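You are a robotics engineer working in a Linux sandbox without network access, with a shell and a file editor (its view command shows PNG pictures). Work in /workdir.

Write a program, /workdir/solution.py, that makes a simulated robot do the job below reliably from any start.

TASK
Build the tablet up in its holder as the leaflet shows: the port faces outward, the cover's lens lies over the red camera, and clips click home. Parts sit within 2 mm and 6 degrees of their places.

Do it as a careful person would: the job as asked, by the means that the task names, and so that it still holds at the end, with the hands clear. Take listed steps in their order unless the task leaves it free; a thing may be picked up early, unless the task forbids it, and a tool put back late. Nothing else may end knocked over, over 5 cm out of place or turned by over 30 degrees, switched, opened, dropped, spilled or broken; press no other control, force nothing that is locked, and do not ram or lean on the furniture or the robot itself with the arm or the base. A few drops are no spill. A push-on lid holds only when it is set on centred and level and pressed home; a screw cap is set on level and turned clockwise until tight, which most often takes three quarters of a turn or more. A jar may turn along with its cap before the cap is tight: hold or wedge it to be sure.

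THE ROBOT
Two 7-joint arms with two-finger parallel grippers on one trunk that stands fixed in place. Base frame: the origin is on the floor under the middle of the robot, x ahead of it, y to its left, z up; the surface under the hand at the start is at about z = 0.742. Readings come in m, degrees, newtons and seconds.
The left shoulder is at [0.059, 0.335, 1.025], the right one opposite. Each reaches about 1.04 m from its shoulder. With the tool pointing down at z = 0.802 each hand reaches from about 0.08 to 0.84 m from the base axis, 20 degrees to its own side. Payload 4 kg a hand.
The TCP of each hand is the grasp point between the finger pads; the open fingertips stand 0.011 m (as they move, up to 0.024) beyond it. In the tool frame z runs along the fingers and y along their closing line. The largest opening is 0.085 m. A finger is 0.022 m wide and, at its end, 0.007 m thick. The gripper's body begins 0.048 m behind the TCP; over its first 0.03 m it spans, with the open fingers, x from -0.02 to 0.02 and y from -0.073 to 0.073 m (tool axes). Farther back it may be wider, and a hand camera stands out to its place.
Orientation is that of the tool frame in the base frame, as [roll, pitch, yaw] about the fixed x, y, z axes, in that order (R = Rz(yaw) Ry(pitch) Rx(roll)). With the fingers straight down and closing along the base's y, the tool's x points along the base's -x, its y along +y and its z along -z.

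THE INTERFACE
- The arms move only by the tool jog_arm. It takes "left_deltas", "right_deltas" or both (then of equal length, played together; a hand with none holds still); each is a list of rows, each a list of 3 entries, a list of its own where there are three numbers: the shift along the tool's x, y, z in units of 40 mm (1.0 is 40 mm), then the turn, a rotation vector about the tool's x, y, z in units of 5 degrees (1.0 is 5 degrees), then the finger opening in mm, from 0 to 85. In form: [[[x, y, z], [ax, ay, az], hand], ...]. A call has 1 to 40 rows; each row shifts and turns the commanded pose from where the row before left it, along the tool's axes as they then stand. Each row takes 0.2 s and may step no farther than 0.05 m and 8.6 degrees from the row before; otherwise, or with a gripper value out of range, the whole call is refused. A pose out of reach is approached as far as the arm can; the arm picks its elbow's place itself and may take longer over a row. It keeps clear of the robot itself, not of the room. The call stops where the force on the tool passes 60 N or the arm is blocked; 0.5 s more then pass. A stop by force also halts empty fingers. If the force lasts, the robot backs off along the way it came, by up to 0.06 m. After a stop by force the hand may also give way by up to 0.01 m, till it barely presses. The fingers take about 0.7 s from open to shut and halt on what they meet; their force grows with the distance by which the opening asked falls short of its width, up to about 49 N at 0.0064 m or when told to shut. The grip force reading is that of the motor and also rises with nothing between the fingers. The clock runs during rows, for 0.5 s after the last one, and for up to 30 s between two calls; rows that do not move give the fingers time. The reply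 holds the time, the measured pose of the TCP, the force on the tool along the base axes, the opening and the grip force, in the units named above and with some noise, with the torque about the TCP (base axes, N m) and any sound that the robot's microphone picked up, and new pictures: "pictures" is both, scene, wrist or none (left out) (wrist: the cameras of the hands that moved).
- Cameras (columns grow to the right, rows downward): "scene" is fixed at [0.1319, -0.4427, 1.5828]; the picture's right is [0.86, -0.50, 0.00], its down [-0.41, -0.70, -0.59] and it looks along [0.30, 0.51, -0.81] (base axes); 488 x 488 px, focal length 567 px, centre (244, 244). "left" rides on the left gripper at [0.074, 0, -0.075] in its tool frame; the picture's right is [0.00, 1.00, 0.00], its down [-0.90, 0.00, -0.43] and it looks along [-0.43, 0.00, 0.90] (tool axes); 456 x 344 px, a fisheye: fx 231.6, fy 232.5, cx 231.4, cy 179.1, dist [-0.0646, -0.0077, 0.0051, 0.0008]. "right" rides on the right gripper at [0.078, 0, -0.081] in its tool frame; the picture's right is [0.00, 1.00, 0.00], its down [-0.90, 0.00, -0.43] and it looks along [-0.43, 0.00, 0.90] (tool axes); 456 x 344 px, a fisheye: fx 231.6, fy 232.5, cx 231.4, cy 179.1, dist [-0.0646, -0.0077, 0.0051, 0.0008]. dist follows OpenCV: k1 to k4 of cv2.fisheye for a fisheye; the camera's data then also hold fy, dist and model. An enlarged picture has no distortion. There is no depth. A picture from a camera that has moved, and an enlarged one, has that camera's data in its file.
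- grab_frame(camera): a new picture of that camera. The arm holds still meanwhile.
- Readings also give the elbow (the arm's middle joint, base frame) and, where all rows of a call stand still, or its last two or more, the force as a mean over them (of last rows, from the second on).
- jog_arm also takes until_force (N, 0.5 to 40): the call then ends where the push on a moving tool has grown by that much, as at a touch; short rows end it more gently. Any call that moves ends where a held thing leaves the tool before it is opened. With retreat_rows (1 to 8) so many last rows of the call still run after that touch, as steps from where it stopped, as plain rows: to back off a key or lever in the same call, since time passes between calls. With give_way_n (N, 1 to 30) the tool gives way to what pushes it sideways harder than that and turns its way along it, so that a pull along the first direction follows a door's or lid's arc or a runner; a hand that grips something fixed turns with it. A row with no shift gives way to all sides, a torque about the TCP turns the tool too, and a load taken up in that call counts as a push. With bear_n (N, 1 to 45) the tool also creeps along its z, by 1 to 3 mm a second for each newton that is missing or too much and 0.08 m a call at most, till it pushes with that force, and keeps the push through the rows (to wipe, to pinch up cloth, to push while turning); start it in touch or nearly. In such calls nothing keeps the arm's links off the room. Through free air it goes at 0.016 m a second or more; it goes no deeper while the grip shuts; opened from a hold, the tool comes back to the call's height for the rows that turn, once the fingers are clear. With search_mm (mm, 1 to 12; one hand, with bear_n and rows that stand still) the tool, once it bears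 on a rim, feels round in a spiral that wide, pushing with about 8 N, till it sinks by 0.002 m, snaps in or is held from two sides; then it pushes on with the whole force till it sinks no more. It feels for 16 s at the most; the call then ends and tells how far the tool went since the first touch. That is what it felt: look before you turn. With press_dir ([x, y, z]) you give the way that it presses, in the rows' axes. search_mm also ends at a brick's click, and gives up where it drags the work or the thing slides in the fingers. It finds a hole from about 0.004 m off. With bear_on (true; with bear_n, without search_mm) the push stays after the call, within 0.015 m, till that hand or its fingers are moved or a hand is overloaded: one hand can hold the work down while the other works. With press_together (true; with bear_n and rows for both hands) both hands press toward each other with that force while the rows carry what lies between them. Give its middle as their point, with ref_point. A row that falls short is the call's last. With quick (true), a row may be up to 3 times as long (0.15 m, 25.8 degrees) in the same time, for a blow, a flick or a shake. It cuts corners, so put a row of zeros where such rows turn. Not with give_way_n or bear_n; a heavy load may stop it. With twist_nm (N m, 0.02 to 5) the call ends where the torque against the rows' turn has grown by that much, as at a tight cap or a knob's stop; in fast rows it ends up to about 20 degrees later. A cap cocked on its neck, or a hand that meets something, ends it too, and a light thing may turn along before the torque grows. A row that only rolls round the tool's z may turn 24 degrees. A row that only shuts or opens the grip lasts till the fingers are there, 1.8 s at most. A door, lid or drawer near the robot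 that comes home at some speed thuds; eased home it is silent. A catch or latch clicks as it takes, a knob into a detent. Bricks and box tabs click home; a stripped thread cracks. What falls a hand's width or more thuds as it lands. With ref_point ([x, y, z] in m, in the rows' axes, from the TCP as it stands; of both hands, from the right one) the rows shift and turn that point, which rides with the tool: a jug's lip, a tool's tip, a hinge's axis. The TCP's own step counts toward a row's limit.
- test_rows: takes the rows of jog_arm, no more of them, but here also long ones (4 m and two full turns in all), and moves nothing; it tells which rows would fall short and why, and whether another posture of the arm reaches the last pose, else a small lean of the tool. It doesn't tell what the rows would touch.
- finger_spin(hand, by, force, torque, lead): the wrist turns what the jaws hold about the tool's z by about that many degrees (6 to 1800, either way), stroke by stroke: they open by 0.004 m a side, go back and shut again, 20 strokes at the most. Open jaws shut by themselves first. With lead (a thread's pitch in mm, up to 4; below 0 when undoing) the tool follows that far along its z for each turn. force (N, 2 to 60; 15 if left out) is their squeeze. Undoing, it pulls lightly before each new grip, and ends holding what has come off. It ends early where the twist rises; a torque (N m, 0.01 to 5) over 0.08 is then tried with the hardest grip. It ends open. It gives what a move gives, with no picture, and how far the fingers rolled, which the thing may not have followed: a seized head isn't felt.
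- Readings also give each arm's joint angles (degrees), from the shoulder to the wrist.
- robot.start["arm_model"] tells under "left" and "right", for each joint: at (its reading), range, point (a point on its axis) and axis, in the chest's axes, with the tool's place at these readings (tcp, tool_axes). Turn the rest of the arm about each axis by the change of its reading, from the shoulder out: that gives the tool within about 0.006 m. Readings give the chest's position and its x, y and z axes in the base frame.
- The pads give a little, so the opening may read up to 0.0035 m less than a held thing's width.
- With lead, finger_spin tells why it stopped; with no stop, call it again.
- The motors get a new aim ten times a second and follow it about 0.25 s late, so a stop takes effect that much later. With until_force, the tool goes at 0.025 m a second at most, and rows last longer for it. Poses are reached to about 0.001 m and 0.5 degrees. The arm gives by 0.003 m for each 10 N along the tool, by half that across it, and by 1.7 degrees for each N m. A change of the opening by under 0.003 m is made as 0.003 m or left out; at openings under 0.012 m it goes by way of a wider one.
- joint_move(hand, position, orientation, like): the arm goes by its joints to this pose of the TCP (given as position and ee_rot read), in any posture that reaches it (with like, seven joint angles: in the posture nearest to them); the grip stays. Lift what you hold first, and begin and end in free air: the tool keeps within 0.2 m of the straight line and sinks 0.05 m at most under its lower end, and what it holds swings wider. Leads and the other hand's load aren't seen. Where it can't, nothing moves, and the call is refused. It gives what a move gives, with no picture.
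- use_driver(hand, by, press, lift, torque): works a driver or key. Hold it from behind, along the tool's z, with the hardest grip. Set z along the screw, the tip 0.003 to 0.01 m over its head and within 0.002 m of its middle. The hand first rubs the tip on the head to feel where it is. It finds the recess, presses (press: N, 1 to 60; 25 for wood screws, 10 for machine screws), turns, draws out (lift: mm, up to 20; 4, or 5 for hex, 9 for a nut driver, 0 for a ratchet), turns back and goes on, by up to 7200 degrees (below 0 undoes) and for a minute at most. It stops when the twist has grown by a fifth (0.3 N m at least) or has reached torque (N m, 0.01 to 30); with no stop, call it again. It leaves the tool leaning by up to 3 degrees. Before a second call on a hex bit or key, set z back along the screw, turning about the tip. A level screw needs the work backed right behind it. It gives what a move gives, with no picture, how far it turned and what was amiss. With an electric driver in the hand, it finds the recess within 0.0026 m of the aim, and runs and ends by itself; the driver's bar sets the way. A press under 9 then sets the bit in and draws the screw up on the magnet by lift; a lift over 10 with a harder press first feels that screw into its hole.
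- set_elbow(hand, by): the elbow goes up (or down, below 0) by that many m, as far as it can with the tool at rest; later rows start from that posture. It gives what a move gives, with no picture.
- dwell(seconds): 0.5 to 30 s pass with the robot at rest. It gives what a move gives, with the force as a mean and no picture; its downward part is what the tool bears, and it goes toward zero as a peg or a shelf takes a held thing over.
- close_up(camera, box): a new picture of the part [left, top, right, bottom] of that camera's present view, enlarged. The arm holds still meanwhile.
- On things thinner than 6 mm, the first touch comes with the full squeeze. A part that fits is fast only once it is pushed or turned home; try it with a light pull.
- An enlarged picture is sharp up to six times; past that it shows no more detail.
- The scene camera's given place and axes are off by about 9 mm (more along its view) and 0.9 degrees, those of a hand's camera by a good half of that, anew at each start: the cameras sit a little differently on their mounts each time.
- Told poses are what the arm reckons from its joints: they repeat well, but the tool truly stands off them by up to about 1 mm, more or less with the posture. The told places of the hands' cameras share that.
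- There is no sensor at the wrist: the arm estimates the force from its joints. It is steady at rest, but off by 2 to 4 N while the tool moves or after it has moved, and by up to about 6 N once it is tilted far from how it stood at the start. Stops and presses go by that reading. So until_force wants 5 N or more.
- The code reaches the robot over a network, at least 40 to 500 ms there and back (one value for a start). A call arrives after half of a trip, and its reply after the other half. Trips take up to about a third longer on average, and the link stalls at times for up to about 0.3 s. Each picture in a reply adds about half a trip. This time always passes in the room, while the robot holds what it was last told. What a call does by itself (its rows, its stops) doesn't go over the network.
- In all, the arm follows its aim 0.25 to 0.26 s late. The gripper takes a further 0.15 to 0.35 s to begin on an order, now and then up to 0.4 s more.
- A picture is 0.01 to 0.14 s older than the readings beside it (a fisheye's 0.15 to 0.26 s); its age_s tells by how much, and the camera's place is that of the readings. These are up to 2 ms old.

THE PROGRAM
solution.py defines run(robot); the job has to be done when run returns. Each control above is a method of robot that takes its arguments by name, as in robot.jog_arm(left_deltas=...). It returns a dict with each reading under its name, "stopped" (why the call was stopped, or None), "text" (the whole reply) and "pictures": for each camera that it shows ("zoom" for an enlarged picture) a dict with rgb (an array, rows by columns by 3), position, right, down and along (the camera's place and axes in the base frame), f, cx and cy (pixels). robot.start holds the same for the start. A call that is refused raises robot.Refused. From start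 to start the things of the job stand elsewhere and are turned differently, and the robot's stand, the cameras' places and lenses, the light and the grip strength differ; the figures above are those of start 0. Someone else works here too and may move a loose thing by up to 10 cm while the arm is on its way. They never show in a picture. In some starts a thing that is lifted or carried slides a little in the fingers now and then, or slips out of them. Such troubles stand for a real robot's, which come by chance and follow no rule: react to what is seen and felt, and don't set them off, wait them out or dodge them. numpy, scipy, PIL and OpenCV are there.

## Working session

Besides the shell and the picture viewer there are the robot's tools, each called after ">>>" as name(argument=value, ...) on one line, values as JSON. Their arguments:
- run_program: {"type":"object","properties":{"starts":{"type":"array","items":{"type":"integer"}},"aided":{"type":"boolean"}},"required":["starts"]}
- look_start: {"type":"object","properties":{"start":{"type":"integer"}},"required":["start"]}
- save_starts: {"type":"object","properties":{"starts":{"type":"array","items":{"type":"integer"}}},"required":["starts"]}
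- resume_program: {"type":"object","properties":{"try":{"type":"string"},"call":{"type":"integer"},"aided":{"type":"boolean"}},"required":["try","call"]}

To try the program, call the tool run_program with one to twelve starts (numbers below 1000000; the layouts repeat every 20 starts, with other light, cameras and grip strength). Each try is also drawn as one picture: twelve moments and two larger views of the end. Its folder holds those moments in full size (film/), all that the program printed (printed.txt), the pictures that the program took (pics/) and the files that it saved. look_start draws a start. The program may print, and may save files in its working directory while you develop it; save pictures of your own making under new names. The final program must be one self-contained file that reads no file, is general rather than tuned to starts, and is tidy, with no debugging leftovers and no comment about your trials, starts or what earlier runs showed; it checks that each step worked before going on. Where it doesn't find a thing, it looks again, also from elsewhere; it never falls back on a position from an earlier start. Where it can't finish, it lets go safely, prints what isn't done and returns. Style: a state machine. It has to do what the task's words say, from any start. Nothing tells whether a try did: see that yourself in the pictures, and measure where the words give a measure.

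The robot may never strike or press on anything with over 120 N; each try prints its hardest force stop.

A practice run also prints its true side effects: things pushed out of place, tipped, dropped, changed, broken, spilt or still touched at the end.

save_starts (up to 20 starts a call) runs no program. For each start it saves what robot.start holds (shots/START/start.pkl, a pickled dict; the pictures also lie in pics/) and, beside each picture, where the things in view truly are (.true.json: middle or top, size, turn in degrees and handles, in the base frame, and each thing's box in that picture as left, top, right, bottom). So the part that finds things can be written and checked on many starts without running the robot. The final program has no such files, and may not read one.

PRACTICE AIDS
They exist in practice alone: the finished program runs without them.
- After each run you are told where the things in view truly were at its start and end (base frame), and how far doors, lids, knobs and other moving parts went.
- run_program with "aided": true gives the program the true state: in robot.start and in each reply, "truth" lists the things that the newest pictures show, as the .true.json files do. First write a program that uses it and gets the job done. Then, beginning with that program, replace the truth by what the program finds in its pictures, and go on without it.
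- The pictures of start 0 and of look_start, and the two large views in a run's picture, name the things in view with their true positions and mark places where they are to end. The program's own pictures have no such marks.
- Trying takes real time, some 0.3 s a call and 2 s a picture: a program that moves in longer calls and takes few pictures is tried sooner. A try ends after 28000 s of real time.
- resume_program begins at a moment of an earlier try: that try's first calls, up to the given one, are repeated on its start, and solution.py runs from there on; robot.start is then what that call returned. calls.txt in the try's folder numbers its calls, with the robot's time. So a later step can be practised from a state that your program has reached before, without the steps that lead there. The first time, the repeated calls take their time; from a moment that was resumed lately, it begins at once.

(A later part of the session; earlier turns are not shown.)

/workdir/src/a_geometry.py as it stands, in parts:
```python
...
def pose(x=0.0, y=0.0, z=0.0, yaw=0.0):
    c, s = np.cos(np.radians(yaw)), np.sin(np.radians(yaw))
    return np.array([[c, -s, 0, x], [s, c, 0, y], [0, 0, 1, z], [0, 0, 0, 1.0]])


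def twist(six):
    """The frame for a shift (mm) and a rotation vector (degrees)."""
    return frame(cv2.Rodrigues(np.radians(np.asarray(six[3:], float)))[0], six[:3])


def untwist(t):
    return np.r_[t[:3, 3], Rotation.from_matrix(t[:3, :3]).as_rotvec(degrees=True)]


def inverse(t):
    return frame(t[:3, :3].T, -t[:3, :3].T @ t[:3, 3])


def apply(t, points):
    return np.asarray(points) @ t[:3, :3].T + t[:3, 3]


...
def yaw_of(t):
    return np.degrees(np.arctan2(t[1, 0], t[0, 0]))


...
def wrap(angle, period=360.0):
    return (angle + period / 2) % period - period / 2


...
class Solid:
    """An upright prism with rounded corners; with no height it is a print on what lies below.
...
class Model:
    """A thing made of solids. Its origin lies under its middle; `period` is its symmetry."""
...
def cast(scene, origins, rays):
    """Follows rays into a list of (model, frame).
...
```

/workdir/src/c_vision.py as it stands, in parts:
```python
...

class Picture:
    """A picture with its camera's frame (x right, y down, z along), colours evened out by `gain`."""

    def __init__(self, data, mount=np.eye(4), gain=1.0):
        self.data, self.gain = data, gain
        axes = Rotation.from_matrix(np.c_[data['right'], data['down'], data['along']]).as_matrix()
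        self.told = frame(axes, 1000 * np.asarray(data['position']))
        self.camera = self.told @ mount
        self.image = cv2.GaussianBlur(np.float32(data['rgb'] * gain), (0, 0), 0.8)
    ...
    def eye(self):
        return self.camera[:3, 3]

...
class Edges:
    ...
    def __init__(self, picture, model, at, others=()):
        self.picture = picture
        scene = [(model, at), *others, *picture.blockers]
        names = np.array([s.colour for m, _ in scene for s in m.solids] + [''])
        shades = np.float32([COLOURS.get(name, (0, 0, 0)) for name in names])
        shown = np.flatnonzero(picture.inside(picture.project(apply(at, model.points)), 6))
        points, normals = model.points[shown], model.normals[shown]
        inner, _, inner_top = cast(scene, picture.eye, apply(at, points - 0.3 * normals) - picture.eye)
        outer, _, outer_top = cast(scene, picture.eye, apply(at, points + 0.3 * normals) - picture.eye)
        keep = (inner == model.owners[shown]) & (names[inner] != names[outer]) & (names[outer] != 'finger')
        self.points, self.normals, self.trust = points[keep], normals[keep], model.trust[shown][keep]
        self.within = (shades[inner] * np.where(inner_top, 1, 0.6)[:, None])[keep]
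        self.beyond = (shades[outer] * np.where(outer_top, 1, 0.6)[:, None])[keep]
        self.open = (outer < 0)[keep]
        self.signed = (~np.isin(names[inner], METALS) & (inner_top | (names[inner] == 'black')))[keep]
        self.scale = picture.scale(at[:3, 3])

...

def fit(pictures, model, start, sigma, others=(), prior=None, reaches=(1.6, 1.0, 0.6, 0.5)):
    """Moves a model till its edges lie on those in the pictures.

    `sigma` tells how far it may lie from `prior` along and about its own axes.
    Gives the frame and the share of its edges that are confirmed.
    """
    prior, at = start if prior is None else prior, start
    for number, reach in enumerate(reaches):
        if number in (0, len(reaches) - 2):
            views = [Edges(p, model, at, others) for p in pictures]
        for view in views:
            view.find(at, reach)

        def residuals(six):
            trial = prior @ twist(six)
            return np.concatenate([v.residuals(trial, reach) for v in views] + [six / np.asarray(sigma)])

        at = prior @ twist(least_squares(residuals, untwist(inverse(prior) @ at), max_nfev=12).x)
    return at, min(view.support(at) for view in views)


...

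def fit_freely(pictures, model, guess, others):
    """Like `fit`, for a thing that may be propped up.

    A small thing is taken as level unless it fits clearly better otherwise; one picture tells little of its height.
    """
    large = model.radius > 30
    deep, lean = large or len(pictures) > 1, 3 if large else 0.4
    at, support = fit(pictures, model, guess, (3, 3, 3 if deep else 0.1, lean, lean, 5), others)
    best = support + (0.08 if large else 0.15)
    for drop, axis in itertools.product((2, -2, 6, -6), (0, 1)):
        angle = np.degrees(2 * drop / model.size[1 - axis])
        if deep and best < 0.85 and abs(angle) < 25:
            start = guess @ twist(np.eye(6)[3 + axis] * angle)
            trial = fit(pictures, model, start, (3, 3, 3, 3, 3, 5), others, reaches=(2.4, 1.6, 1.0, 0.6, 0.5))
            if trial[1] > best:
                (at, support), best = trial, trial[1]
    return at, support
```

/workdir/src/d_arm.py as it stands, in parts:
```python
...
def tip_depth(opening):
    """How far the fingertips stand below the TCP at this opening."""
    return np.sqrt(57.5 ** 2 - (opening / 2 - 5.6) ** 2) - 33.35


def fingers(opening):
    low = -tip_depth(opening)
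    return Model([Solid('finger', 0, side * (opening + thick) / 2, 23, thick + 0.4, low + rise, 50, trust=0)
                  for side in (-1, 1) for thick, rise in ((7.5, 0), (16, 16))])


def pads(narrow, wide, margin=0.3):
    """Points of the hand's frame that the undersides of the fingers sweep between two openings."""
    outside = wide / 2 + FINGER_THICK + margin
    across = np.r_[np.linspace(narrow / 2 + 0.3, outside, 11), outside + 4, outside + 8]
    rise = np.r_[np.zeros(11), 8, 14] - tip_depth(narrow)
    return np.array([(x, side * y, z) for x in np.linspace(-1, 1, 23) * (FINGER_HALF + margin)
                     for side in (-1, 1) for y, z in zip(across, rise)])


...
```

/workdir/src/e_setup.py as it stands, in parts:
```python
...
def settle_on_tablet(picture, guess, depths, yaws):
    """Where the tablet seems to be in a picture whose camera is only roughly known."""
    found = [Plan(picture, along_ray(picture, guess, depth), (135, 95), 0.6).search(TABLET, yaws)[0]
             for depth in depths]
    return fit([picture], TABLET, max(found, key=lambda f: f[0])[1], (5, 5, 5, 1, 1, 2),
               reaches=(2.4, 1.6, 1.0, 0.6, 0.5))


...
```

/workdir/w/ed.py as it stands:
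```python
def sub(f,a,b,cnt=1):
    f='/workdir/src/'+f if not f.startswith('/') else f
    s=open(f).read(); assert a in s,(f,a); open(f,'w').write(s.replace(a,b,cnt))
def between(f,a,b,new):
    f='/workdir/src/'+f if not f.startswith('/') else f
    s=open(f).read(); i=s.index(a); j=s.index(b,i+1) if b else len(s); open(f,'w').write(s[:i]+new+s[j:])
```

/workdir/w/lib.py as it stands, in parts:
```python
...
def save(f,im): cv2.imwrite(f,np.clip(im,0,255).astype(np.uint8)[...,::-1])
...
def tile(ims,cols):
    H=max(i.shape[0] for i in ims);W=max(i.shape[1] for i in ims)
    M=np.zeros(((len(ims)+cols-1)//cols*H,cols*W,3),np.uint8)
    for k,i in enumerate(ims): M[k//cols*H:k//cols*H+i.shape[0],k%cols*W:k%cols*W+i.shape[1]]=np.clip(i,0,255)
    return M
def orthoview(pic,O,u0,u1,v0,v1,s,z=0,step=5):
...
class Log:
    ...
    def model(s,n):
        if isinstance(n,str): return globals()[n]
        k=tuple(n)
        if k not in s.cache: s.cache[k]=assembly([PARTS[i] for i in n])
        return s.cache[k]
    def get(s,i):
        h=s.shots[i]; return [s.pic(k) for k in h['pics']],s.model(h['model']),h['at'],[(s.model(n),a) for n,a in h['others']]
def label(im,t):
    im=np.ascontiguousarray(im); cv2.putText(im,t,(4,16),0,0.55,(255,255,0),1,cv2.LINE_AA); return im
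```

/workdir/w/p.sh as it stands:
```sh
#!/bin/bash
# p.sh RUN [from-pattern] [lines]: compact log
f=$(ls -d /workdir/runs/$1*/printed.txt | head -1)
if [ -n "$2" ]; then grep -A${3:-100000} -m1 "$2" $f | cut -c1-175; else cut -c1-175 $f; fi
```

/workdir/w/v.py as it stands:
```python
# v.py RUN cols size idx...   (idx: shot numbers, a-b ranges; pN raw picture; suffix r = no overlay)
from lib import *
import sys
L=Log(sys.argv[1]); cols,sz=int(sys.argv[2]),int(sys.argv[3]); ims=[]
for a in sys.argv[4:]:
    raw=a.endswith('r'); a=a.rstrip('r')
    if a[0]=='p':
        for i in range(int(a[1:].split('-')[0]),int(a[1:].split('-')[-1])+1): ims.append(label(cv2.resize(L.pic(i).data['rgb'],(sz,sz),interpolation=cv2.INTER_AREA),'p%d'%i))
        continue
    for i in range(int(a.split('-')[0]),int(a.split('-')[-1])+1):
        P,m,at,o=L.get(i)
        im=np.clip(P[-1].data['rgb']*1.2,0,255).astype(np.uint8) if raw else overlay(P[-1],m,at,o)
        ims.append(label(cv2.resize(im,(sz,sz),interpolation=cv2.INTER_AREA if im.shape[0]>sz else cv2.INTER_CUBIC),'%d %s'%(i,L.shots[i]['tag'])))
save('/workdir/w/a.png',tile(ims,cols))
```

View /workdir/runs/020_start3/film.png

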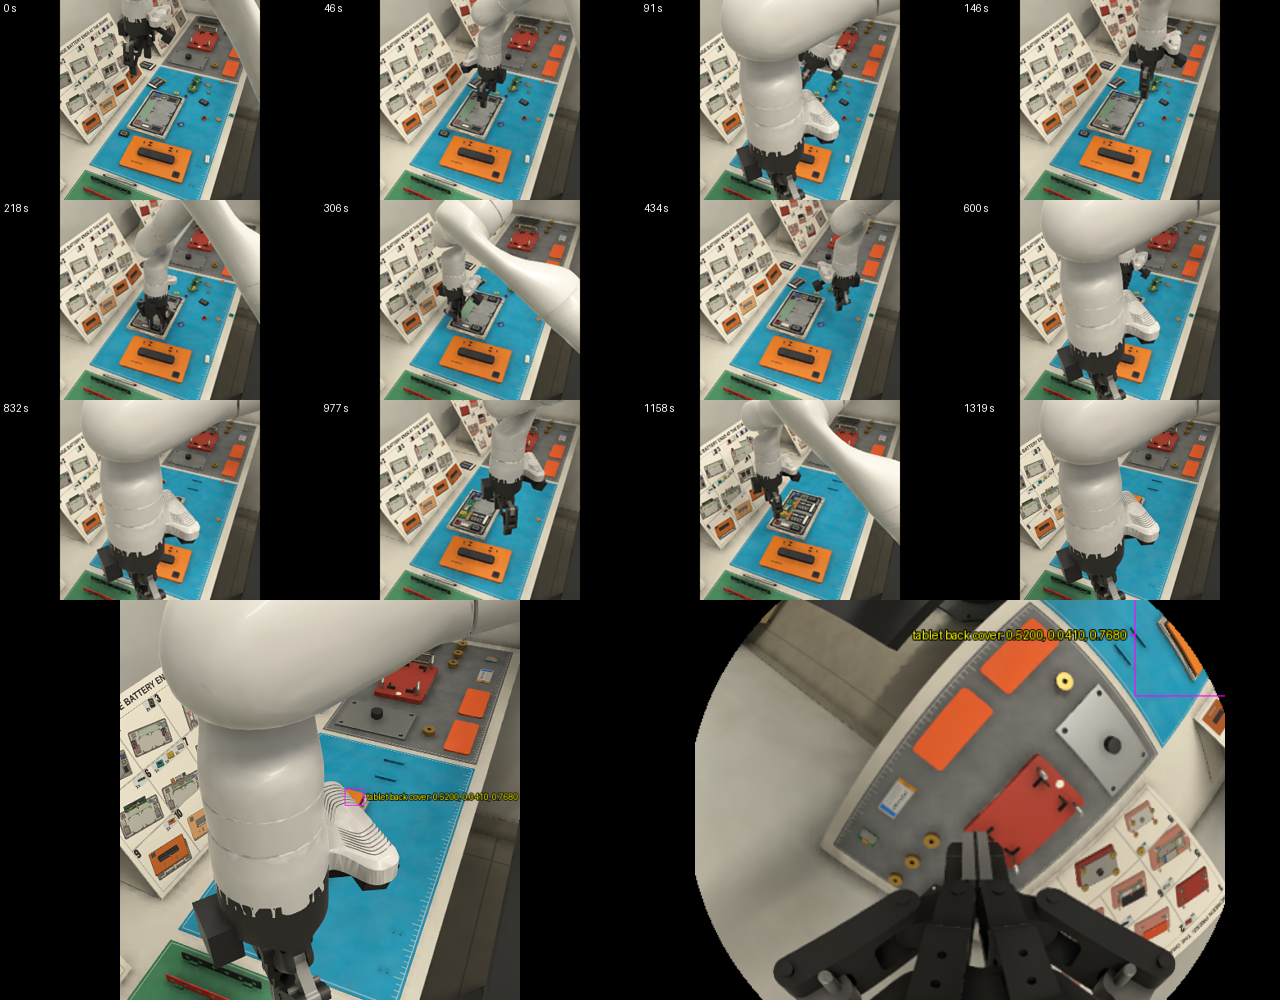

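```bash
cd /workdir && w/p.sh 020_start4 "FIND antenna" 30 | grep -v pinpoint; w/p.sh 020_start4 "FIND main" 130 | grep -v pinpoint; grep -E "^[a-z].*, [a-z_]+:" runs/020_start4/printed.txt | head -20
```

```text
FIND antenna [call 129, 293 s, cpu 56]
     #33 fit_freely ANTENNA q=0.68 [262.04 348.43 742.05] yaw 28.6 tilt 0.1 d [-0.04 -0.11 -0.07 -0.1   0.07 -0.44]
APPROACH antenna [call 132, 307 s, cpu 57]
     #34 fit_freely ANTENNA q=0.67 [262.33 348.44 740.43] yaw 28.8 tilt 0.1 d [ 0.26 -0.12 -1.61  0.18 -0.06  0.22]
PICK antenna [call 134, 310 s, cpu 58]
     grip left hand [262.44 348.24 770.6 ] yaw -61 rel [  0.     0.24  30.16 -19.61  19.61  88.44] w 12.0 room 3.6 bite 1.6 True cost 0.11 expo 0
     feel None tips 746.5 rel [-0.64 -0.34 -0.1 ] [0.1, -0.3, 1.0]
     fingers 7.0 -> 12.0, 17 N [-0.2, -0.6, 0.6]
CARRY antenna [call 140, 321 s, cpu 58]
   [141] left hand out of reach, approached as far as the arm can: row 10 (row 10: joint 4, 7 at its end (1 is at the shoulder); short by 0.006 m and 8.0 degrees)
   [143] left hand out of reach, approached as far as the arm can: row 1 (row 1: joint 4, 7 at its end (1 is at the shoulder); short by 0.003 m and 4.0 degrees)
antenna, carry: the left arm did not get there (out of reach)
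RECOVER antenna [call 143, 329 s, cpu 58]
SET_ASIDE antenna [call 143, 329 s, cpu 58]
     feel 772.6 tips 748.5 rel [0.35 0.14 7.91] [-0.3, 1.1, 2.9]
     fingers 15.5 -> 15.6, 0 N [0.2, 0.8, 0.3]
FIND antenna [call 148, 340 s, cpu 59]
     #35 fit_freely ANTENNA q=1.00 [370.07   0.79 742.07] yaw 96.9 tilt 0.1 d [ 0.13  0.15 -0.05  0.08 -0.    0.72]
APPROACH antenna [call 150, 347 s, cpu 60]
     #36 fit_freely ANTENNA q=0.99 [370.09   0.88 742.03] yaw 97.0 tilt 0.2 d [ 0.09 -0.02 -0.03  0.07  0.02  0.05]
PICK antenna [call 152, 351 s, cpu 62]
     grip left hand [370.09   0.88 768.88] yaw 7 rel [ 0.    0.   26.85  0.    0.   90.  ] w 12.0 room 2.7 bite 1.8 True cost -0.53 expo 0
     feel 766.0 tips 741.9 rel [ 0.51 -0.28  5.9 ] [-0.3, 0.8, 6.2]
     fingers 7.0 -> 12.0, 18 N [0.0, -1.2, -0.5]
CARRY antenna [call 158, 362 s, cpu 62]
SEAT antenna [call 159, 365 s, cpu 62]
     #37 fit ANTENNA q=1.00 [529.98 174.7  766.62] yaw -88.8 tilt 0.2 d [ 0.31  0.09 -0.05  0.15  0.14  0.75]
     #38 fit built q=0.81 [520.45  90.62 753.92] yaw -90.0 tilt 0.0 d [ 0.35  0.36  0.    0.01  0.   -0.19]
     feel 780.6 tips 756.5 rel [0.16 0.34 5.67] [-0.2, -0.7, 3.0]
FIND main board [call 244, 526 s, cpu 105]
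     #60 fit_freely BOARD q=0.66 [393.65 -94.64 742.88] yaw -89.9 tilt 0.7 d [ 0.06  0.31  0.76  0.44 -0.56 -0.  ]
APPROACH main board [call 246, 542 s, cpu 112]
     #61 fit_freely BOARD q=0.68 [393.7  -94.76 743.32] yaw -89.9 tilt 1.1 d [ 0.12  0.05  0.44  0.04 -0.46 -0.04]
     #62 fit_freely BOARD q=0.65 [393.57 -94.86 742.34] yaw -90.0 tilt 0.4 d [ 0.09 -0.13 -0.98 -0.15  1.24 -0.05]
     #63 fit_freely BOARD q=0.67 [393.65 -94.85 743.27] yaw -89.9 tilt 0.8 d [-0.01  0.08  0.93  0.34 -0.72  0.07]
PICK main board [call 252, 560 s, cpu 116]
     grip left hand [393.57 -94.95 768.18] yaw 90 rel [  0.09   0.    25.84 -38.96   0.   175.73] w 30.0 room 0.0 bite 1.3 True cost 1.19 expo 0
     feel 767.4 tips 744.6 rel [-0.27  0.25  5.75] [-1.1, 0.8, 3.9]
     fingers 28.0 -> 30.0, 17 N [-1.8, -1.1, 3.1]
CARRY main board [call 258, 570 s, cpu 116]
SEAT main board [call 259, 573 s, cpu 116]
     #64 fit BOARD q=0.62 [558.73  90.66 766.89] yaw -89.4 tilt 1.0 d [ 0.14 -0.54  1.4  -0.2  -0.84  0.14]
     #65 fit_freely BOARD q=0.61 [558.71  90.81 767.32] yaw -89.4 tilt 1.8 d [-0.01  0.14  1.82 -0.72 -1.53  0.09]
     #66 fit built q=0.65 [520.45  90.34 753.95] yaw -89.7 tilt 0.0 d [ 0.64  0.36  0.03 -0.01  0.03  0.04]
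     feel 780.6 tips 757.2 rel [-0.34 -0.36  8.35] [-1.2, -1.6, 4.1]
     fingers 33.5 -> 32.8, 0 N [-3.0, -2.0, -0.4]
CHECK main board [call 265, 583 s, cpu 118]
     #67 fit_freely BOARD q=0.56 [564.61  90.5  761.27] yaw -91.9 tilt 2.5 d [ 0.22 -0.28  1.35  1.13 -2.23 -0.15]
     #68 fit built q=0.15 [519.71  91.   753.94] yaw -89.7 tilt 0.0 d [-0.03 -0.38  0.02 -0.    0.01  0.05]
     offset main board [ 0.66  5.51  7.35  1.1  -2.25 -2.14]
main board, check: it lies off its place
RECOVER main board [call 267, 586 s, cpu 124]
FIND main board [call 267, 586 s, cpu 124]
     #69 fit_freely BOARD q=0.56 [564.35  90.59 761.24] yaw -91.8 tilt 2.8 d [-0.39  0.05  1.3   1.42 -2.38 -0.06]
APPROACH main board [call 269, 596 s, cpu 131]
     #70 fit_freely BOARD q=0.55 [564.38  90.65 761.16] yaw -91.9 tilt 2.9 d [-0.06  0.03 -0.08  0.29 -0.01 -0.04]
PICK main board [call 271, 606 s, cpu 135]
     grip left hand [563.73  72.67 786.09] yaw 88 rel [  19.01    0.66   24.15   35.22   -2.64 -176.16] w 30.0 room 3.0 bite 2.5 False cost 3.29 expo 0
     feel 786.1 tips 763.3 rel [ 0.47 -0.07  9.53] [-1.9, -0.5, 5.0]
     fingers 28.0 -> 30.0, 17 N [-0.2, -0.1, 3.4]
SET_ASIDE main board [call 277, 619 s, cpu 135]
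     feel 767.6 tips 744.2 rel [-0.35 -0.59  4.77] [0.2, 0.5, 4.9]
     fingers 33.5 -> 33.2, 0 N [0.2, -0.1, 2.4]
FIND main board [call 282, 629 s, cpu 135]
     #71 fit_freely BOARD q=0.71 [369.79  44.66 742.74] yaw -91.1 tilt 1.3 d [-0.21  0.13  0.62 -0.51 -1.18 -0.06]
APPROACH main board [call 284, 632 s, cpu 142]
     #72 fit_freely BOARD q=0.67 [369.64  44.44 742.59] yaw -91.1 tilt 0.3 d [ 0.21 -0.14 -0.16  0.76  1.38 -0.06]
     #73 fit_freely BOARD q=0.68 [369.68  44.38 742.63] yaw -91.1 tilt 0.2 d [ 0.06  0.04  0.03 -0.14 -0.05  0.01]
PICK main board [call 288, 645 s, cpu 145]
     grip left hand [369.68  44.29 768.46] yaw 89 rel [  0.09   0.    25.84 -38.96   0.   175.73] w 30.0 room 0.0 bite 1.3 True cost 1.06 expo 0
     feel 767.3 tips 744.5 rel [0.82 0.21 5.36] [0.4, -0.9, 3.5]
     fingers 28.0 -> 30.0, 17 N [-1.8, 0.5, 6.2]
CARRY main board [call 294, 657 s, cpu 145]
SEAT main board [call 295, 660 s, cpu 145]
     #74 fit BOARD q=0.47 [560.13  90.53 766.24] yaw -90.2 tilt 0.4 d [-0.07 -0.01  0.77  0.23 -0.02 -0.35]
     #75 fit_freely BOARD q=0.46 [560.25  90.87 767.43] yaw -90.1 tilt 1.6 d [ 0.28  0.11  1.96 -0.1  -1.68 -0.18]
     #76 fit built q=0.23 [520.3   89.97 753.96] yaw -89.8 tilt 0.0 d [ 1.    0.21  0.04 -0.01 -0.01 -0.01]
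     feel 789.9 tips 766.5 rel [ 0.38 -0.17 17.04] [0.0, -0.4, 5.7]
     #77 fit BOARD q=0.49 [560.09  91.13 769.17] yaw -89.7 tilt 0.3 d [ 0.03  0.04  0.21  0.19 -0.29  0.02]
     #78 fit_freely BOARD q=0.50 [560.1   91.11 769.3 ] yaw -89.7 tilt 0.6 d [ 0.05  0.05  0.35  0.4  -0.42  0.04]
     #79 fit built q=0.23 [520.39  89.84 753.97] yaw -89.8 tilt 0.0 d [ 1.14  0.3   0.05 -0.01 -0.01  0.01]
     feel 788.9 tips 765.5 rel [ 0.43 -0.48 16.25] [1.5, -1.0, 2.7]
     #80 fit BOARD q=0.51 [559.87  91.14 768.87] yaw -89.6 tilt 0.8 d [0.3  0.11 0.92 0.86 0.14 0.13]
     #81 fit_freely BOARD q=0.52 [559.86  91.11 768.78] yaw -89.6 tilt 2.5 d [0.33 0.09 0.83 2.6  0.27 0.1 ]
     #82 fit built q=0.22 [520.44  89.96 753.95] yaw -89.7 tilt 0.0 d [ 1.02  0.35  0.03 -0.01 -0.01  0.09]
     feel 788.9 tips 765.5 rel [ 0.78 -0.34 17.17] [0.0, -2.8, 3.8]
main board, seat: it did not come to rest in its place
RECOVER main board [call 310, 682 s, cpu 150]
SET_ASIDE main board [call 310, 682 s, cpu 150]
     feel 767.9 tips 744.5 rel [-0.41 -0.36  9.78] [-1.6, -2.2, 5.4]
     fingers 33.5 -> 34.0, 0 N [0.5, -2.2, 0.1]
FIND main board [call 315, 691 s, cpu 151]
     #83 fit_freely BOARD q=0.70 [370.46  45.37 742.88] yaw -89.6 tilt 1.2 d [-0.62  0.    0.76 -0.19 -1.2  -0.44]
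APPROACH main board [call 317, 694 s, cpu 157]
     #84 fit_freely BOARD q=0.64 [370.31  45.   742.41] yaw -89.6 tilt 0.3 d [ 0.37 -0.15 -0.47  0.24  1.52 -0.04]
     #85 fit_freely BOARD q=0.67 [370.43  45.09 743.03] yaw -89.6 tilt 0.5 d [-0.09  0.12  0.61 -0.12 -0.5  -0.02]
PICK main board [call 321, 707 s, cpu 161]
     grip left hand [370.43  45.   768.86] yaw 90 rel [  0.09   0.    25.84 -38.96   0.   175.73] w 30.0 room 0.0 bite 1.3 True cost 1.06 expo 0
     feel 767.2 tips 744.2 rel [ 0.37 -0.1   4.86] [0.4, -0.9, 3.7]
     fingers 28.0 -> 30.0, 18 N [0.3, -0.8, 3.7]
CARRY main board [call 327, 718 s, cpu 161]
SEAT main board [call 328, 721 s, cpu 161]
     #86 fit BOARD q=0.47 [559.54  90.82 766.83] yaw -89.4 tilt 0.1 d [ 0.37  0.23  1.08  0.02 -0.14  0.17]
     #87 fit_freely BOARD q=0.47 [559.56  90.81 767.03] yaw -89.4 tilt 0.3 d [ 0.38  0.24  1.28  0.03 -0.35  0.19]
     #88 fit built q=0.22 [520.3   89.77 753.96] yaw -89.7 tilt 0.0 d [ 1.2   0.2   0.04 -0.01 -0.01  0.08]
     feel 788.9 tips 765.5 rel [ 0.76 -0.45 16.35] [-1.1, -1.3, 2.5]
     #89 fit BOARD q=0.51 [559.04  91.1  768.9 ] yaw -89.4 tilt 0.6 d [-0.25  0.2   0.68  0.71 -0.29  0.14]
     #90 fit_freely BOARD q=0.52 [559.03  91.1  768.97] yaw -89.3 tilt 2.5 d [ 0.43  0.19  0.75  2.6  -0.4   0.16]
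     #91 fit built q=0.22 [520.31  89.93 753.96] yaw -89.7 tilt 0.0 d [ 1.05  0.21  0.04 -0.   -0.01  0.11]
     feel 789.1 tips 765.7 rel [ 0.27  0.02 17.23] [0.5, 1.2, 4.6]
     #92 fit BOARD q=0.52 [558.79  90.6  768.72] yaw -89.9 tilt 0.9 d [-0.18 -0.   -0.14  0.64 -0.26 -0.  ]
     #93 fit_freely BOARD q=0.52 [558.75  90.58 768.48] yaw -89.9 tilt 2.2 d [-0.16 -0.05 -0.39  2.12 -0.03 -0.04]
     #94 fit built q=0.20 [520.31  89.89 753.97] yaw -89.7 tilt 0.0 d [ 1.08  0.22  0.05 -0.   -0.01  0.05]
     feel 789.1 tips 765.7 rel [-0.11 -0.49 17.09] [-0.1, -1.0, 2.7]
main board, seat: it did not come to rest in its place
RECOVER main board [call 343, 742 s, cpu 166]
SET_ASIDE main board [call 343, 742 s, cpu 166]
     feel 768.1 tips 744.7 rel [-0.34 -0.4   9.75] [-1.6, 0.5, 5.2]
     fingers 33.5 -> 33.2, 0 N [-0.5, -0.6, 0.6]
FIND main board [call 348, 752 s, cpu 166]
     #95 fit_freely BOARD q=0.71 [369.95  44.91 743.4 ] yaw -89.8 tilt 1.7 d [-0.3   0.21  1.28 -0.33 -1.66  0.09]
APPROACH main board [call 350, 755 s, cpu 173]
     #96 fit_freely BOARD q=0.72 [370.    44.74 742.56] yaw -89.8 tilt 0.4 d [ 0.14  0.06 -0.84  0.68  1.86 -0.02]
     #97 fit_freely BOARD q=0.69 [369.89  44.7  743.1 ] yaw -89.8 tilt 0.3 d [ 0.04 -0.11  0.54 -0.24 -0.23 -0.05]
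PICK main board [call 354, 768 s, cpu 177]
     grip left hand [369.89  44.61 768.94] yaw 90 rel [  0.09   0.    25.84 -38.96   0.   175.73] w 30.0 room 0.0 bite 1.3 True cost 1.06 expo 0
     feel 767.2 tips 744.4 rel [ 0.11 -0.21  4.78] [-0.7, 0.0, 4.8]
     fingers 28.0 -> 30.0, 18 N [-0.7, 0.1, 6.8]
CARRY main board [call 360, 779 s, cpu 177]
SEAT main board [call 361, 782 s, cpu 177]
     #98 fit BOARD q=0.47 [559.88  91.35 767.62] yaw -90.2 tilt 0.3 d [-0.18  0.08  1.42  0.22 -0.2  -0.28]
     #99 fit_freely BOARD q=0.48 [559.93  91.37 768.01] yaw -90.1 tilt 0.8 d [ 0.49  0.12  1.81  0.38 -0.67 -0.23]
     #100 fit built q=0.22 [520.54  90.02 753.95] yaw -89.8 tilt 0.0 d [ 0.96  0.45  0.03 -0.   -0.01 -0.04]
     feel 788.5 tips 765.1 rel [-0.01 -0.37 15.89] [-1.7, -0.5, 3.2]
     #101 fit BOARD q=0.51 [559.54  90.83 768.15] yaw -89.6 tilt 0.8 d [-0.02  0.09  0.52  0.8   0.13  0.1 ]
     #102 fit_freely BOARD q=0.53 [559.51  90.83 768.01] yaw -89.7 tilt 3.2 d [-0.02  0.06  0.38  3.27  0.24  0.05]
     #103 fit built q=0.22 [520.47  90.05 753.95] yaw -89.7 tilt 0.0 d [ 0.93  0.38  0.03 -0.   -0.01  0.09]
     feel 788.7 tips 765.3 rel [ 0.24 -0.8  16.6 ] [-1.2, -0.4, 4.2]
     #104 fit BOARD q=0.52 [559.73  90.69 768.41] yaw -89.6 tilt 1.0 d [-0.2  -0.03 -0.07  0.82  0.07 -0.01]
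     #105 fit_freely BOARD q=0.51 [559.7   90.62 768.12] yaw -89.6 tilt 2.6 d [-0.13 -0.06 -0.36  2.34  0.5  -0.09]
     #106 fit built q=0.20 [519.45  89.8  753.94] yaw -90.0 tilt 0.0 d [ 1.18 -0.64  0.02  0.01 -0.01 -0.21]
     feel 788.8 tips 765.4 rel [ 0.36 -0.43 16.64] [-1.5, -1.6, 3.3]
main board, seat: it did not come to rest in its place
RECOVER main board [call 376, 804 s, cpu 182]
antenna, carry: the left arm did not get there (out of reach)
main board, check: it lies off its place
main board, seat: it did not come to rest in its place
main board, seat: it did not come to rest in its place
main board, seat: it did not come to rest in its place
main board, seat: it cannot be set in as it is held
main board, seat: it cannot be set in as it is held
main board, pick: the fingers did not close on it
main board, seat: it did not come to rest in its place
```

```bash
cd /workdir/w && python3 v.py 020_start4 3 456 60r 63r 64r 64 66 67r; sed -n '258,267p' ../runs/020_start4/calls.txt | cut -c1-200
```

```text
258 570.4 s jog_arm
259 573.4 s jog_arm
260 573.5 s close_up
261 576.5 s jog_arm
262 578.9 s jog_arm
263 579.7 s jog_arm
264 581.3 s jog_arm
265 583.3 s jog_arm
266 585.9 s jog_arm
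267 586.0 s close_up
```

View /workdir/w/a.png

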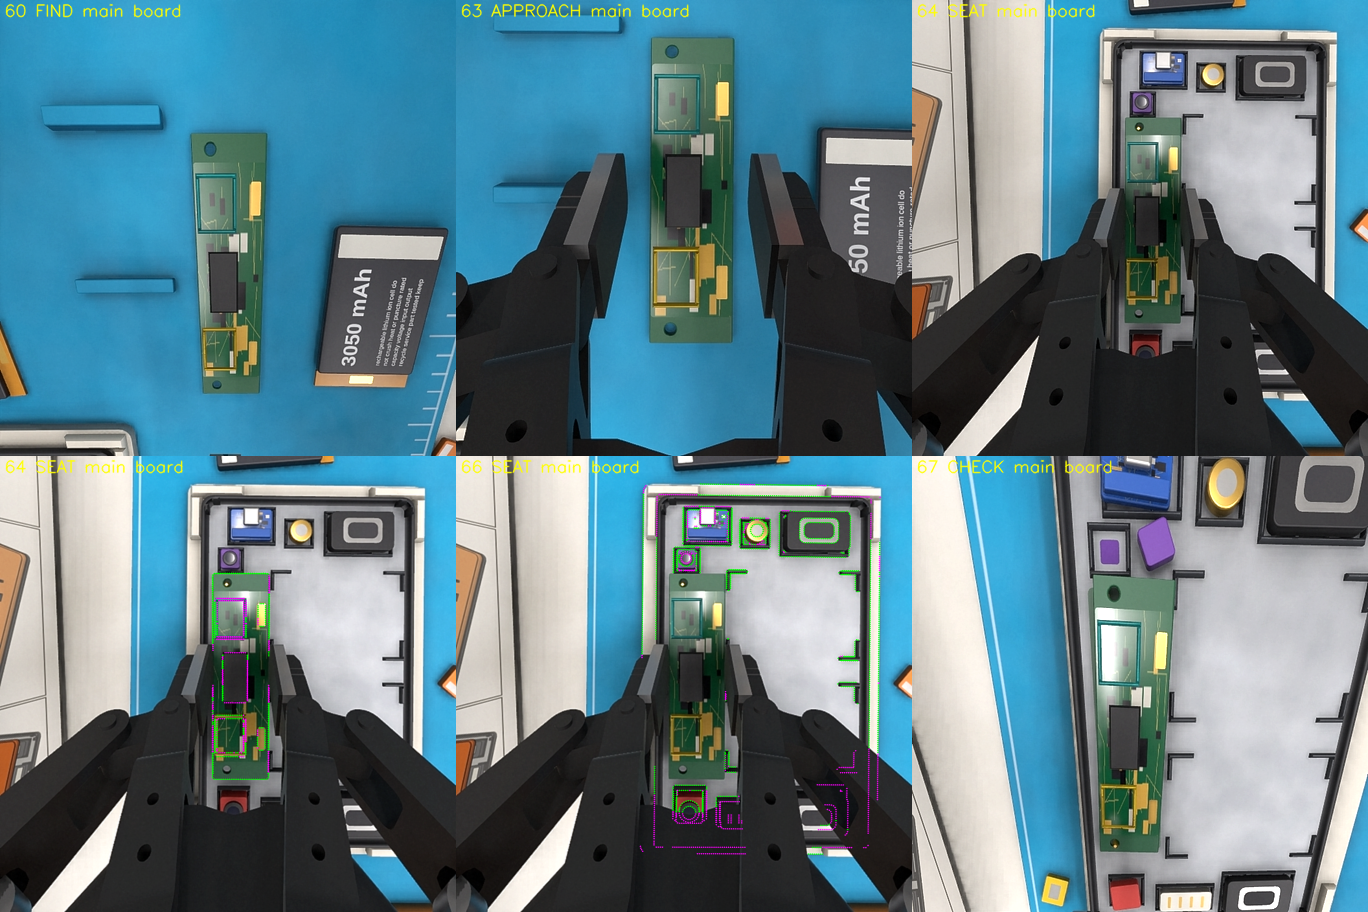

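```bash
cd /workdir/w && cat > t9.py <<'EOF'
from lib import *
for r in ('020_start4','020_start3'):
    W=np.array(Log(r).L['winds'])
    for s in (1,-1):
        w=W[W[:,0]==s]
        for nm,sel in (('up',w[:,2]<5),('lean',w[:,2]>15)):
            v=w[sel]
            if len(v):
                e=wrap(v[:,1]+v[:,-1]*s*1.0); e2=wrap(v[:,1]-v[:,-1]*s)
                print(r,s,nm,len(v),np.percentile(wrap(e-180)+180,(0,5,50,95,100)),np.percentile(wrap(e2-180)+180,(0,5,50,95,100)))
W=np.array(Log('020_start4').L['winds']); print(W[132:150])
EOF
python3 t9.py; python3 - <<'EOF'
from lib import *
L=Log('020_start4')
P,m,at,o=L.get(60); a=orthoview(P[0],pose(*at[:2,3],742.05,yaw_of(at)),-58,58,-18,18,11,z=2)
P,m,at2,o=L.get(63); b=orthoview(P[1],pose(*at[:2,3],742.05,yaw_of(at)),-58,58,-18,18,11,z=2)
L=Log('020_start3')
P,m,at,o=L.get(71); c=orthoview(P[0],pose(*at[:2,3],749,yaw_of(at)),-58,58,-18,18,11,z=2)
save('a.png',tile([a,b,c],1))
EOF
```

```text
020_start4 1 up 185 [103.12 109.67 139.75 177.55 221.58] [ 47.21 101.95 274.59 349.34 350.42]
020_start4 1 lean 189 [ 62.62 116.04 139.86 150.61 177.51] [ 13.23  54.15  87.53 153.8  272.94]
020_start4 -1 up 17 [ 75.27 180.42 259.26 273.43 273.43] [170.43 170.43 174.31 192.28 195.36]
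020_start4 -1 lean 1 [291.55 291.55 291.55 291.55 291.55] [155.95 155.95 155.95 155.95 155.95]
020_start3 1 up 229 [135.54 140.05 164.14 198.15 199.66] [ 11.89  45.31 226.62 318.77 359.95]
020_start3 1 lean 1 [139.73 139.73 139.73 139.73 139.73] [289.13 289.13 289.13 289.13 289.13]
020_start3 -1 up 220 [  1.17  40.12 236.29 310.75 354.95] [120.26 124.09 156.13 181.35 203.03]
020_start3 -1 lean 1 [311.01 311.01 311.01 311.01 311.01] [131.61 131.61 131.61 131.61 131.61]
[[  1.    26.07   0.   368.2   68.4  828.4   -3.6   75.8  -95.   110.5   75.    89.6   87.2 ]
 [  1.    23.05   0.1  305.3   86.5  794.5   -1.6   78.   -93.3  122.9   78.1   86.2   80.9 ]
 [  1.    23.03   0.1  305.4   86.6  773.5   -1.3   79.9  -90.5  123.6   81.2   84.9   80.3 ]
 [  1.    23.02   0.1  305.9   86.2  766.1   -1.2   80.4  -89.4  123.8   82.3   84.3   80.1 ]
 [  1.    23.03   0.1  305.9   86.1  766.1   -1.2   80.4  -89.4  123.8   82.3   84.3   80.1 ]
 [  1.    23.04   0.1  305.7   86.2  769.1   -1.3   80.   -89.7  123.8   81.8   84.3   80.1 ]
 [  1.    23.03   0.1  305.7   86.3  769.1   -1.3   80.   -89.7  123.8   81.8   84.3   80.1 ]
 [  1.    22.97   0.14 305.9   86.6  797.8   -1.9   76.6  -92.7  122.8   77.3   85.1   81.4 ]
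 [  1.   121.75   0.32 565.6   26.4  792.9    2.4   76.6  -78.8   70.9   73.4   84.3   18.5 ]
 [  1.   120.86   0.32 565.5   26.3  783.2    2.5   77.3  -78.2   71.2   73.8   83.5   19.1 ]
 [  1.   120.84   0.32 566.    26.2  781.1    2.4   77.9  -78.9   71.1   74.6   83.9   19.  ]
 [  1.   120.85   0.32 566.    26.1  781.1    2.4   77.9  -78.9   71.2   74.6   83.8   18.9 ]
 [  1.   120.85   0.32 566.    26.1  781.1    2.4   77.8  -78.8   71.2   74.6   83.8   18.9 ]
 [  1.   120.85   0.32 565.7   26.3  811.3    2.5   75.1  -79.6   70.2   72.2   85.7   19.9 ]
 [  1.   114.92   0.1  568.1   92.   840.9   -6.3   72.2  -82.6   76.4   71.    87.4   22.1 ]
 [  1.   121.39   0.   565.2   26.1  790.7    2.3   77.   -79.2   71.4   74.1   84.2   18.4 ]
 [  1.   121.9    0.   565.3   25.9  784.7    2.3   77.2  -78.5   71.5   74.2   83.5   17.9 ]
 [  1.   121.9    0.   565.3   25.9  784.6    2.3   77.2  -78.5   71.6   74.2   83.4   17.8 ]]
```

View /workdir/w/a.png

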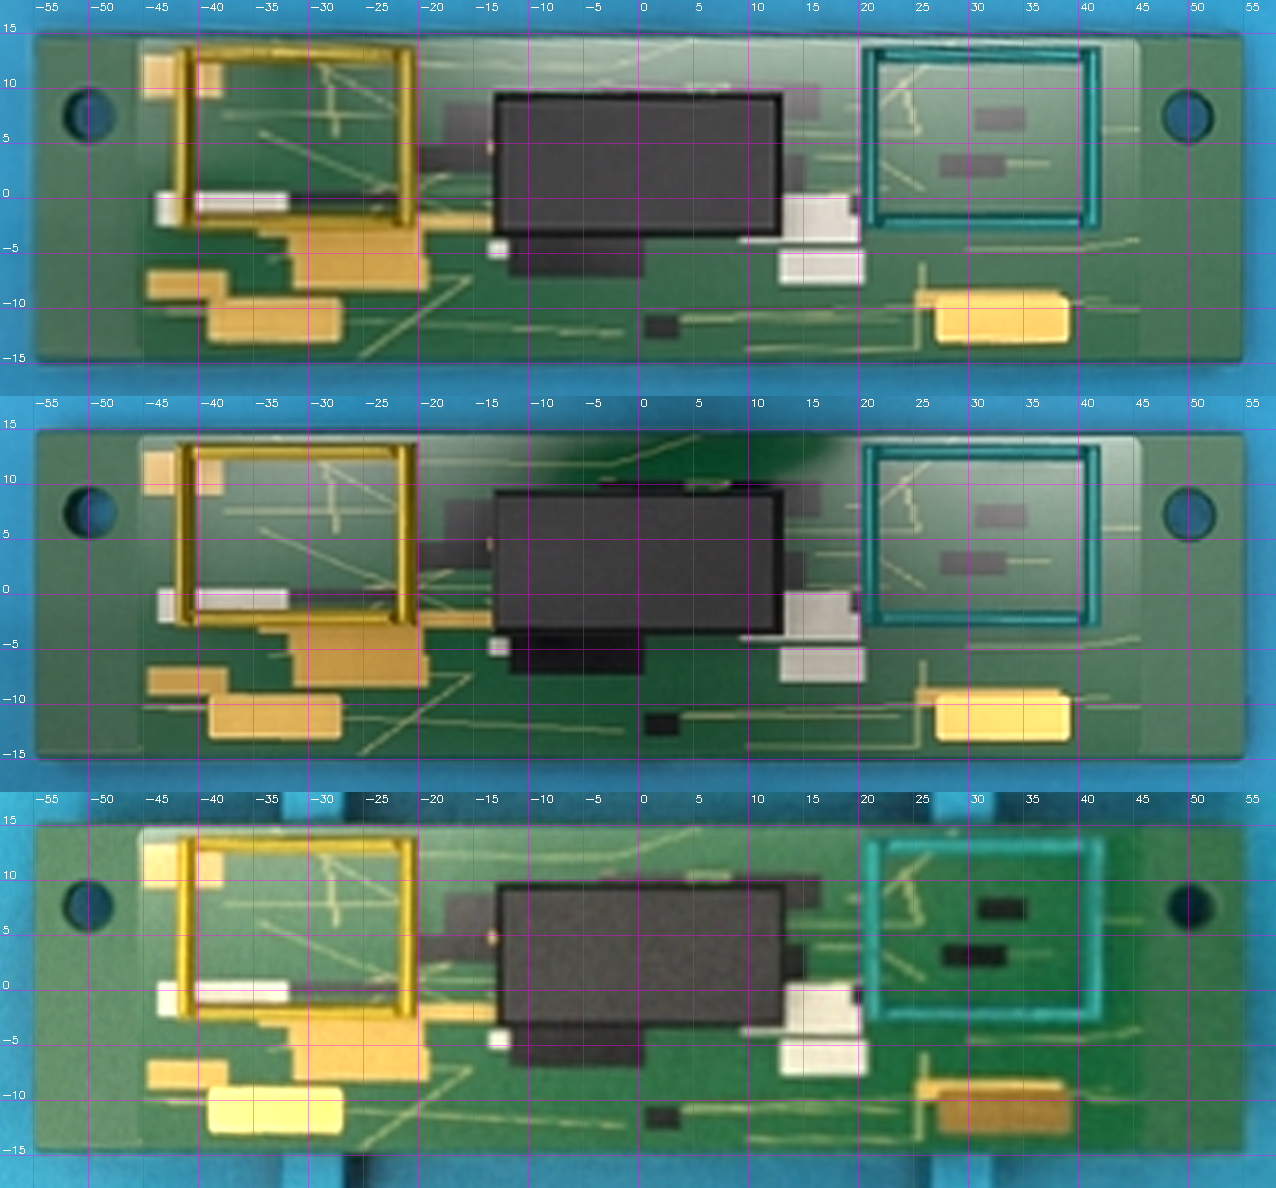

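```bash
cd /workdir/w && python3 v.py 020_start3 4 340 53r 53 56 58 63 47 48 102r 154 149 150 151
```

```text
(no output)
```

View /workdir/w/a.png

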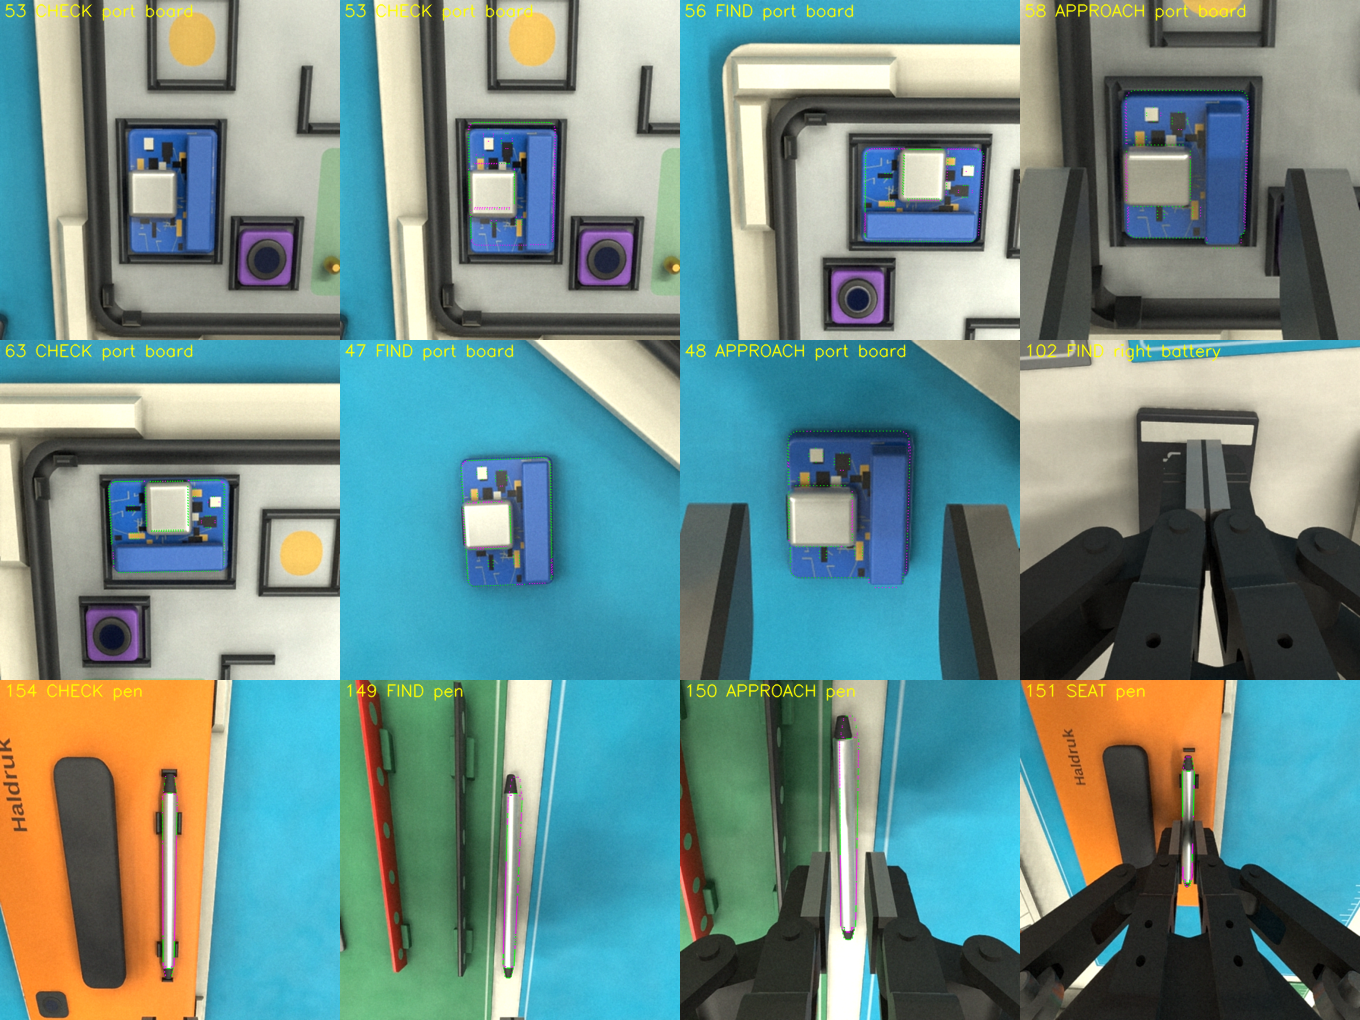

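```bash
cd /workdir && cp -r src w/src_020 && python3 - <<'EOF'
import sys; sys.path.insert(0,'w')
from ed import *
f='c_vision.py'
sub(f,"apply(at, points + 0.3 * normals)","apply(at, points + 0.7 * normals)")
between(f,'def fit_freely',None,'''def fit_freely(pictures, model, guess, others):
    """Like `fit`, for a thing that may be propped up.

    A small thing is taken as level unless it fits clearly better otherwise; one picture tells little of its height.
    """
    large = model.radius > 30
    deep, leans = large or len(pictures) > 1, np.where(model.size[::-1] > 10, 3, 0.1)
    sigma = (3, 3, 3 if deep else 0.1, *(leans if large else (0.4, 0.4)), 5)
    at, support = fit(pictures, model, guess, sigma, others, reaches=NARROW)
    if support < 0.85:
        at, support = max((at, support), fit(pictures, model, guess, sigma, others), key=lambda f: f[1])
    best = support + (0.08 if large else 0.15)
    for drop, axis in itertools.product((2, -2, 6, -6), (0, 1)):
        angle = np.degrees(2 * drop / model.size[1 - axis])
        if deep and best < 0.85 and abs(angle) < 25:
            start = guess @ twist(np.eye(6)[3 + axis] * angle)
            trial = fit(pictures, model, start, (3, 3, 3, *leans, 5), others, reaches=WIDE)
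            if trial[1] > best:
                (at, support), best = trial, trial[1]
    return at, support
''')
sub(f,"def fit(pictures, model, start, sigma, others=(), prior=None, reaches=(1.6, 1.0, 0.6, 0.5)):","def fit(pictures, model, start, sigma, others=(), reaches=WIDE[1:]):")
sub(f,"may lie from `prior` along","may lie from `start` along")
sub(f,"    prior, at = start if prior is None else prior, start\n","    at = start\n")
sub(f,"trial = prior @ twist(six)","trial = start @ twist(six)")
sub(f,"at = prior @ twist(least_squares(residuals, untwist(inverse(prior) @ at), max_nfev=12).x)","at = start @ twist(least_squares(residuals, untwist(inverse(start) @ at), max_nfev=12).x)")
sub(f,"class Picture:","""WIDE, NARROW = (2.4, 1.6, 1.0, 0.6, 0.5), (0.8, 0.6, 0.5)      # how far edges are sought, round by round


class Picture:""")
sub('e_setup.py',"(5, 5, 5, 1, 1, 2),\n               reaches=(2.4, 1.6, 1.0, 0.6, 0.5))","(5, 5, 5, 1, 1, 2), reaches=WIDE)")
f='d_arm.py'
between(f,'def fingers','def pads','''def fingers(opening):
    """What the gripper hides from its camera."""
    low = -tip_depth(opening)
    links = [(23, 7.9, low), (23, 16, low + 16), (26, 26, low + 34), (30, 40, low + 50)]
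    return Model([Solid('finger', 0, side * (opening + thick - 0.4) / 2, width, thick, bottom, 70, trust=0)
                  for side in (-1, 1) for width, thick, bottom in links]
                 + [Solid('finger', 0, 0, 42, 146, 46, 70, trust=0)])


''')
EOF
cd w; cat > t10.py <<'EOF'
from lib import *
ims=[]
for r,ids in (('020_start4',(64,60)),('020_start3',(102,150,98,17))):
  L=Log(r)
  for i in ids:
    P,m,at,o=L.get(i); p=P[-1]; H,W=p.image.shape[:2]
    v,u=np.mgrid[:H,:W]; rays=np.stack([(u+.5-p.data['cx'])/p.data['f'],(v+.5-p.data['cy'])/p.data['f'],np.ones_like(u)],-1).reshape(-1,3)@p.camera[:3,:3].T
    idx=cast(p.blockers,p.eye,rays)[0].reshape(H,W)
    im=np.clip(p.data['rgb']*1.6,0,255); im[idx>=0]=im[idx>=0]*0.6+np.array([100,0,100]); ims.append(label(im.astype(np.uint8),'%.0f'%p.width))
save('a.png',tile(ims,3))
EOF
python3 t10.py
```

```text
(no output)
```

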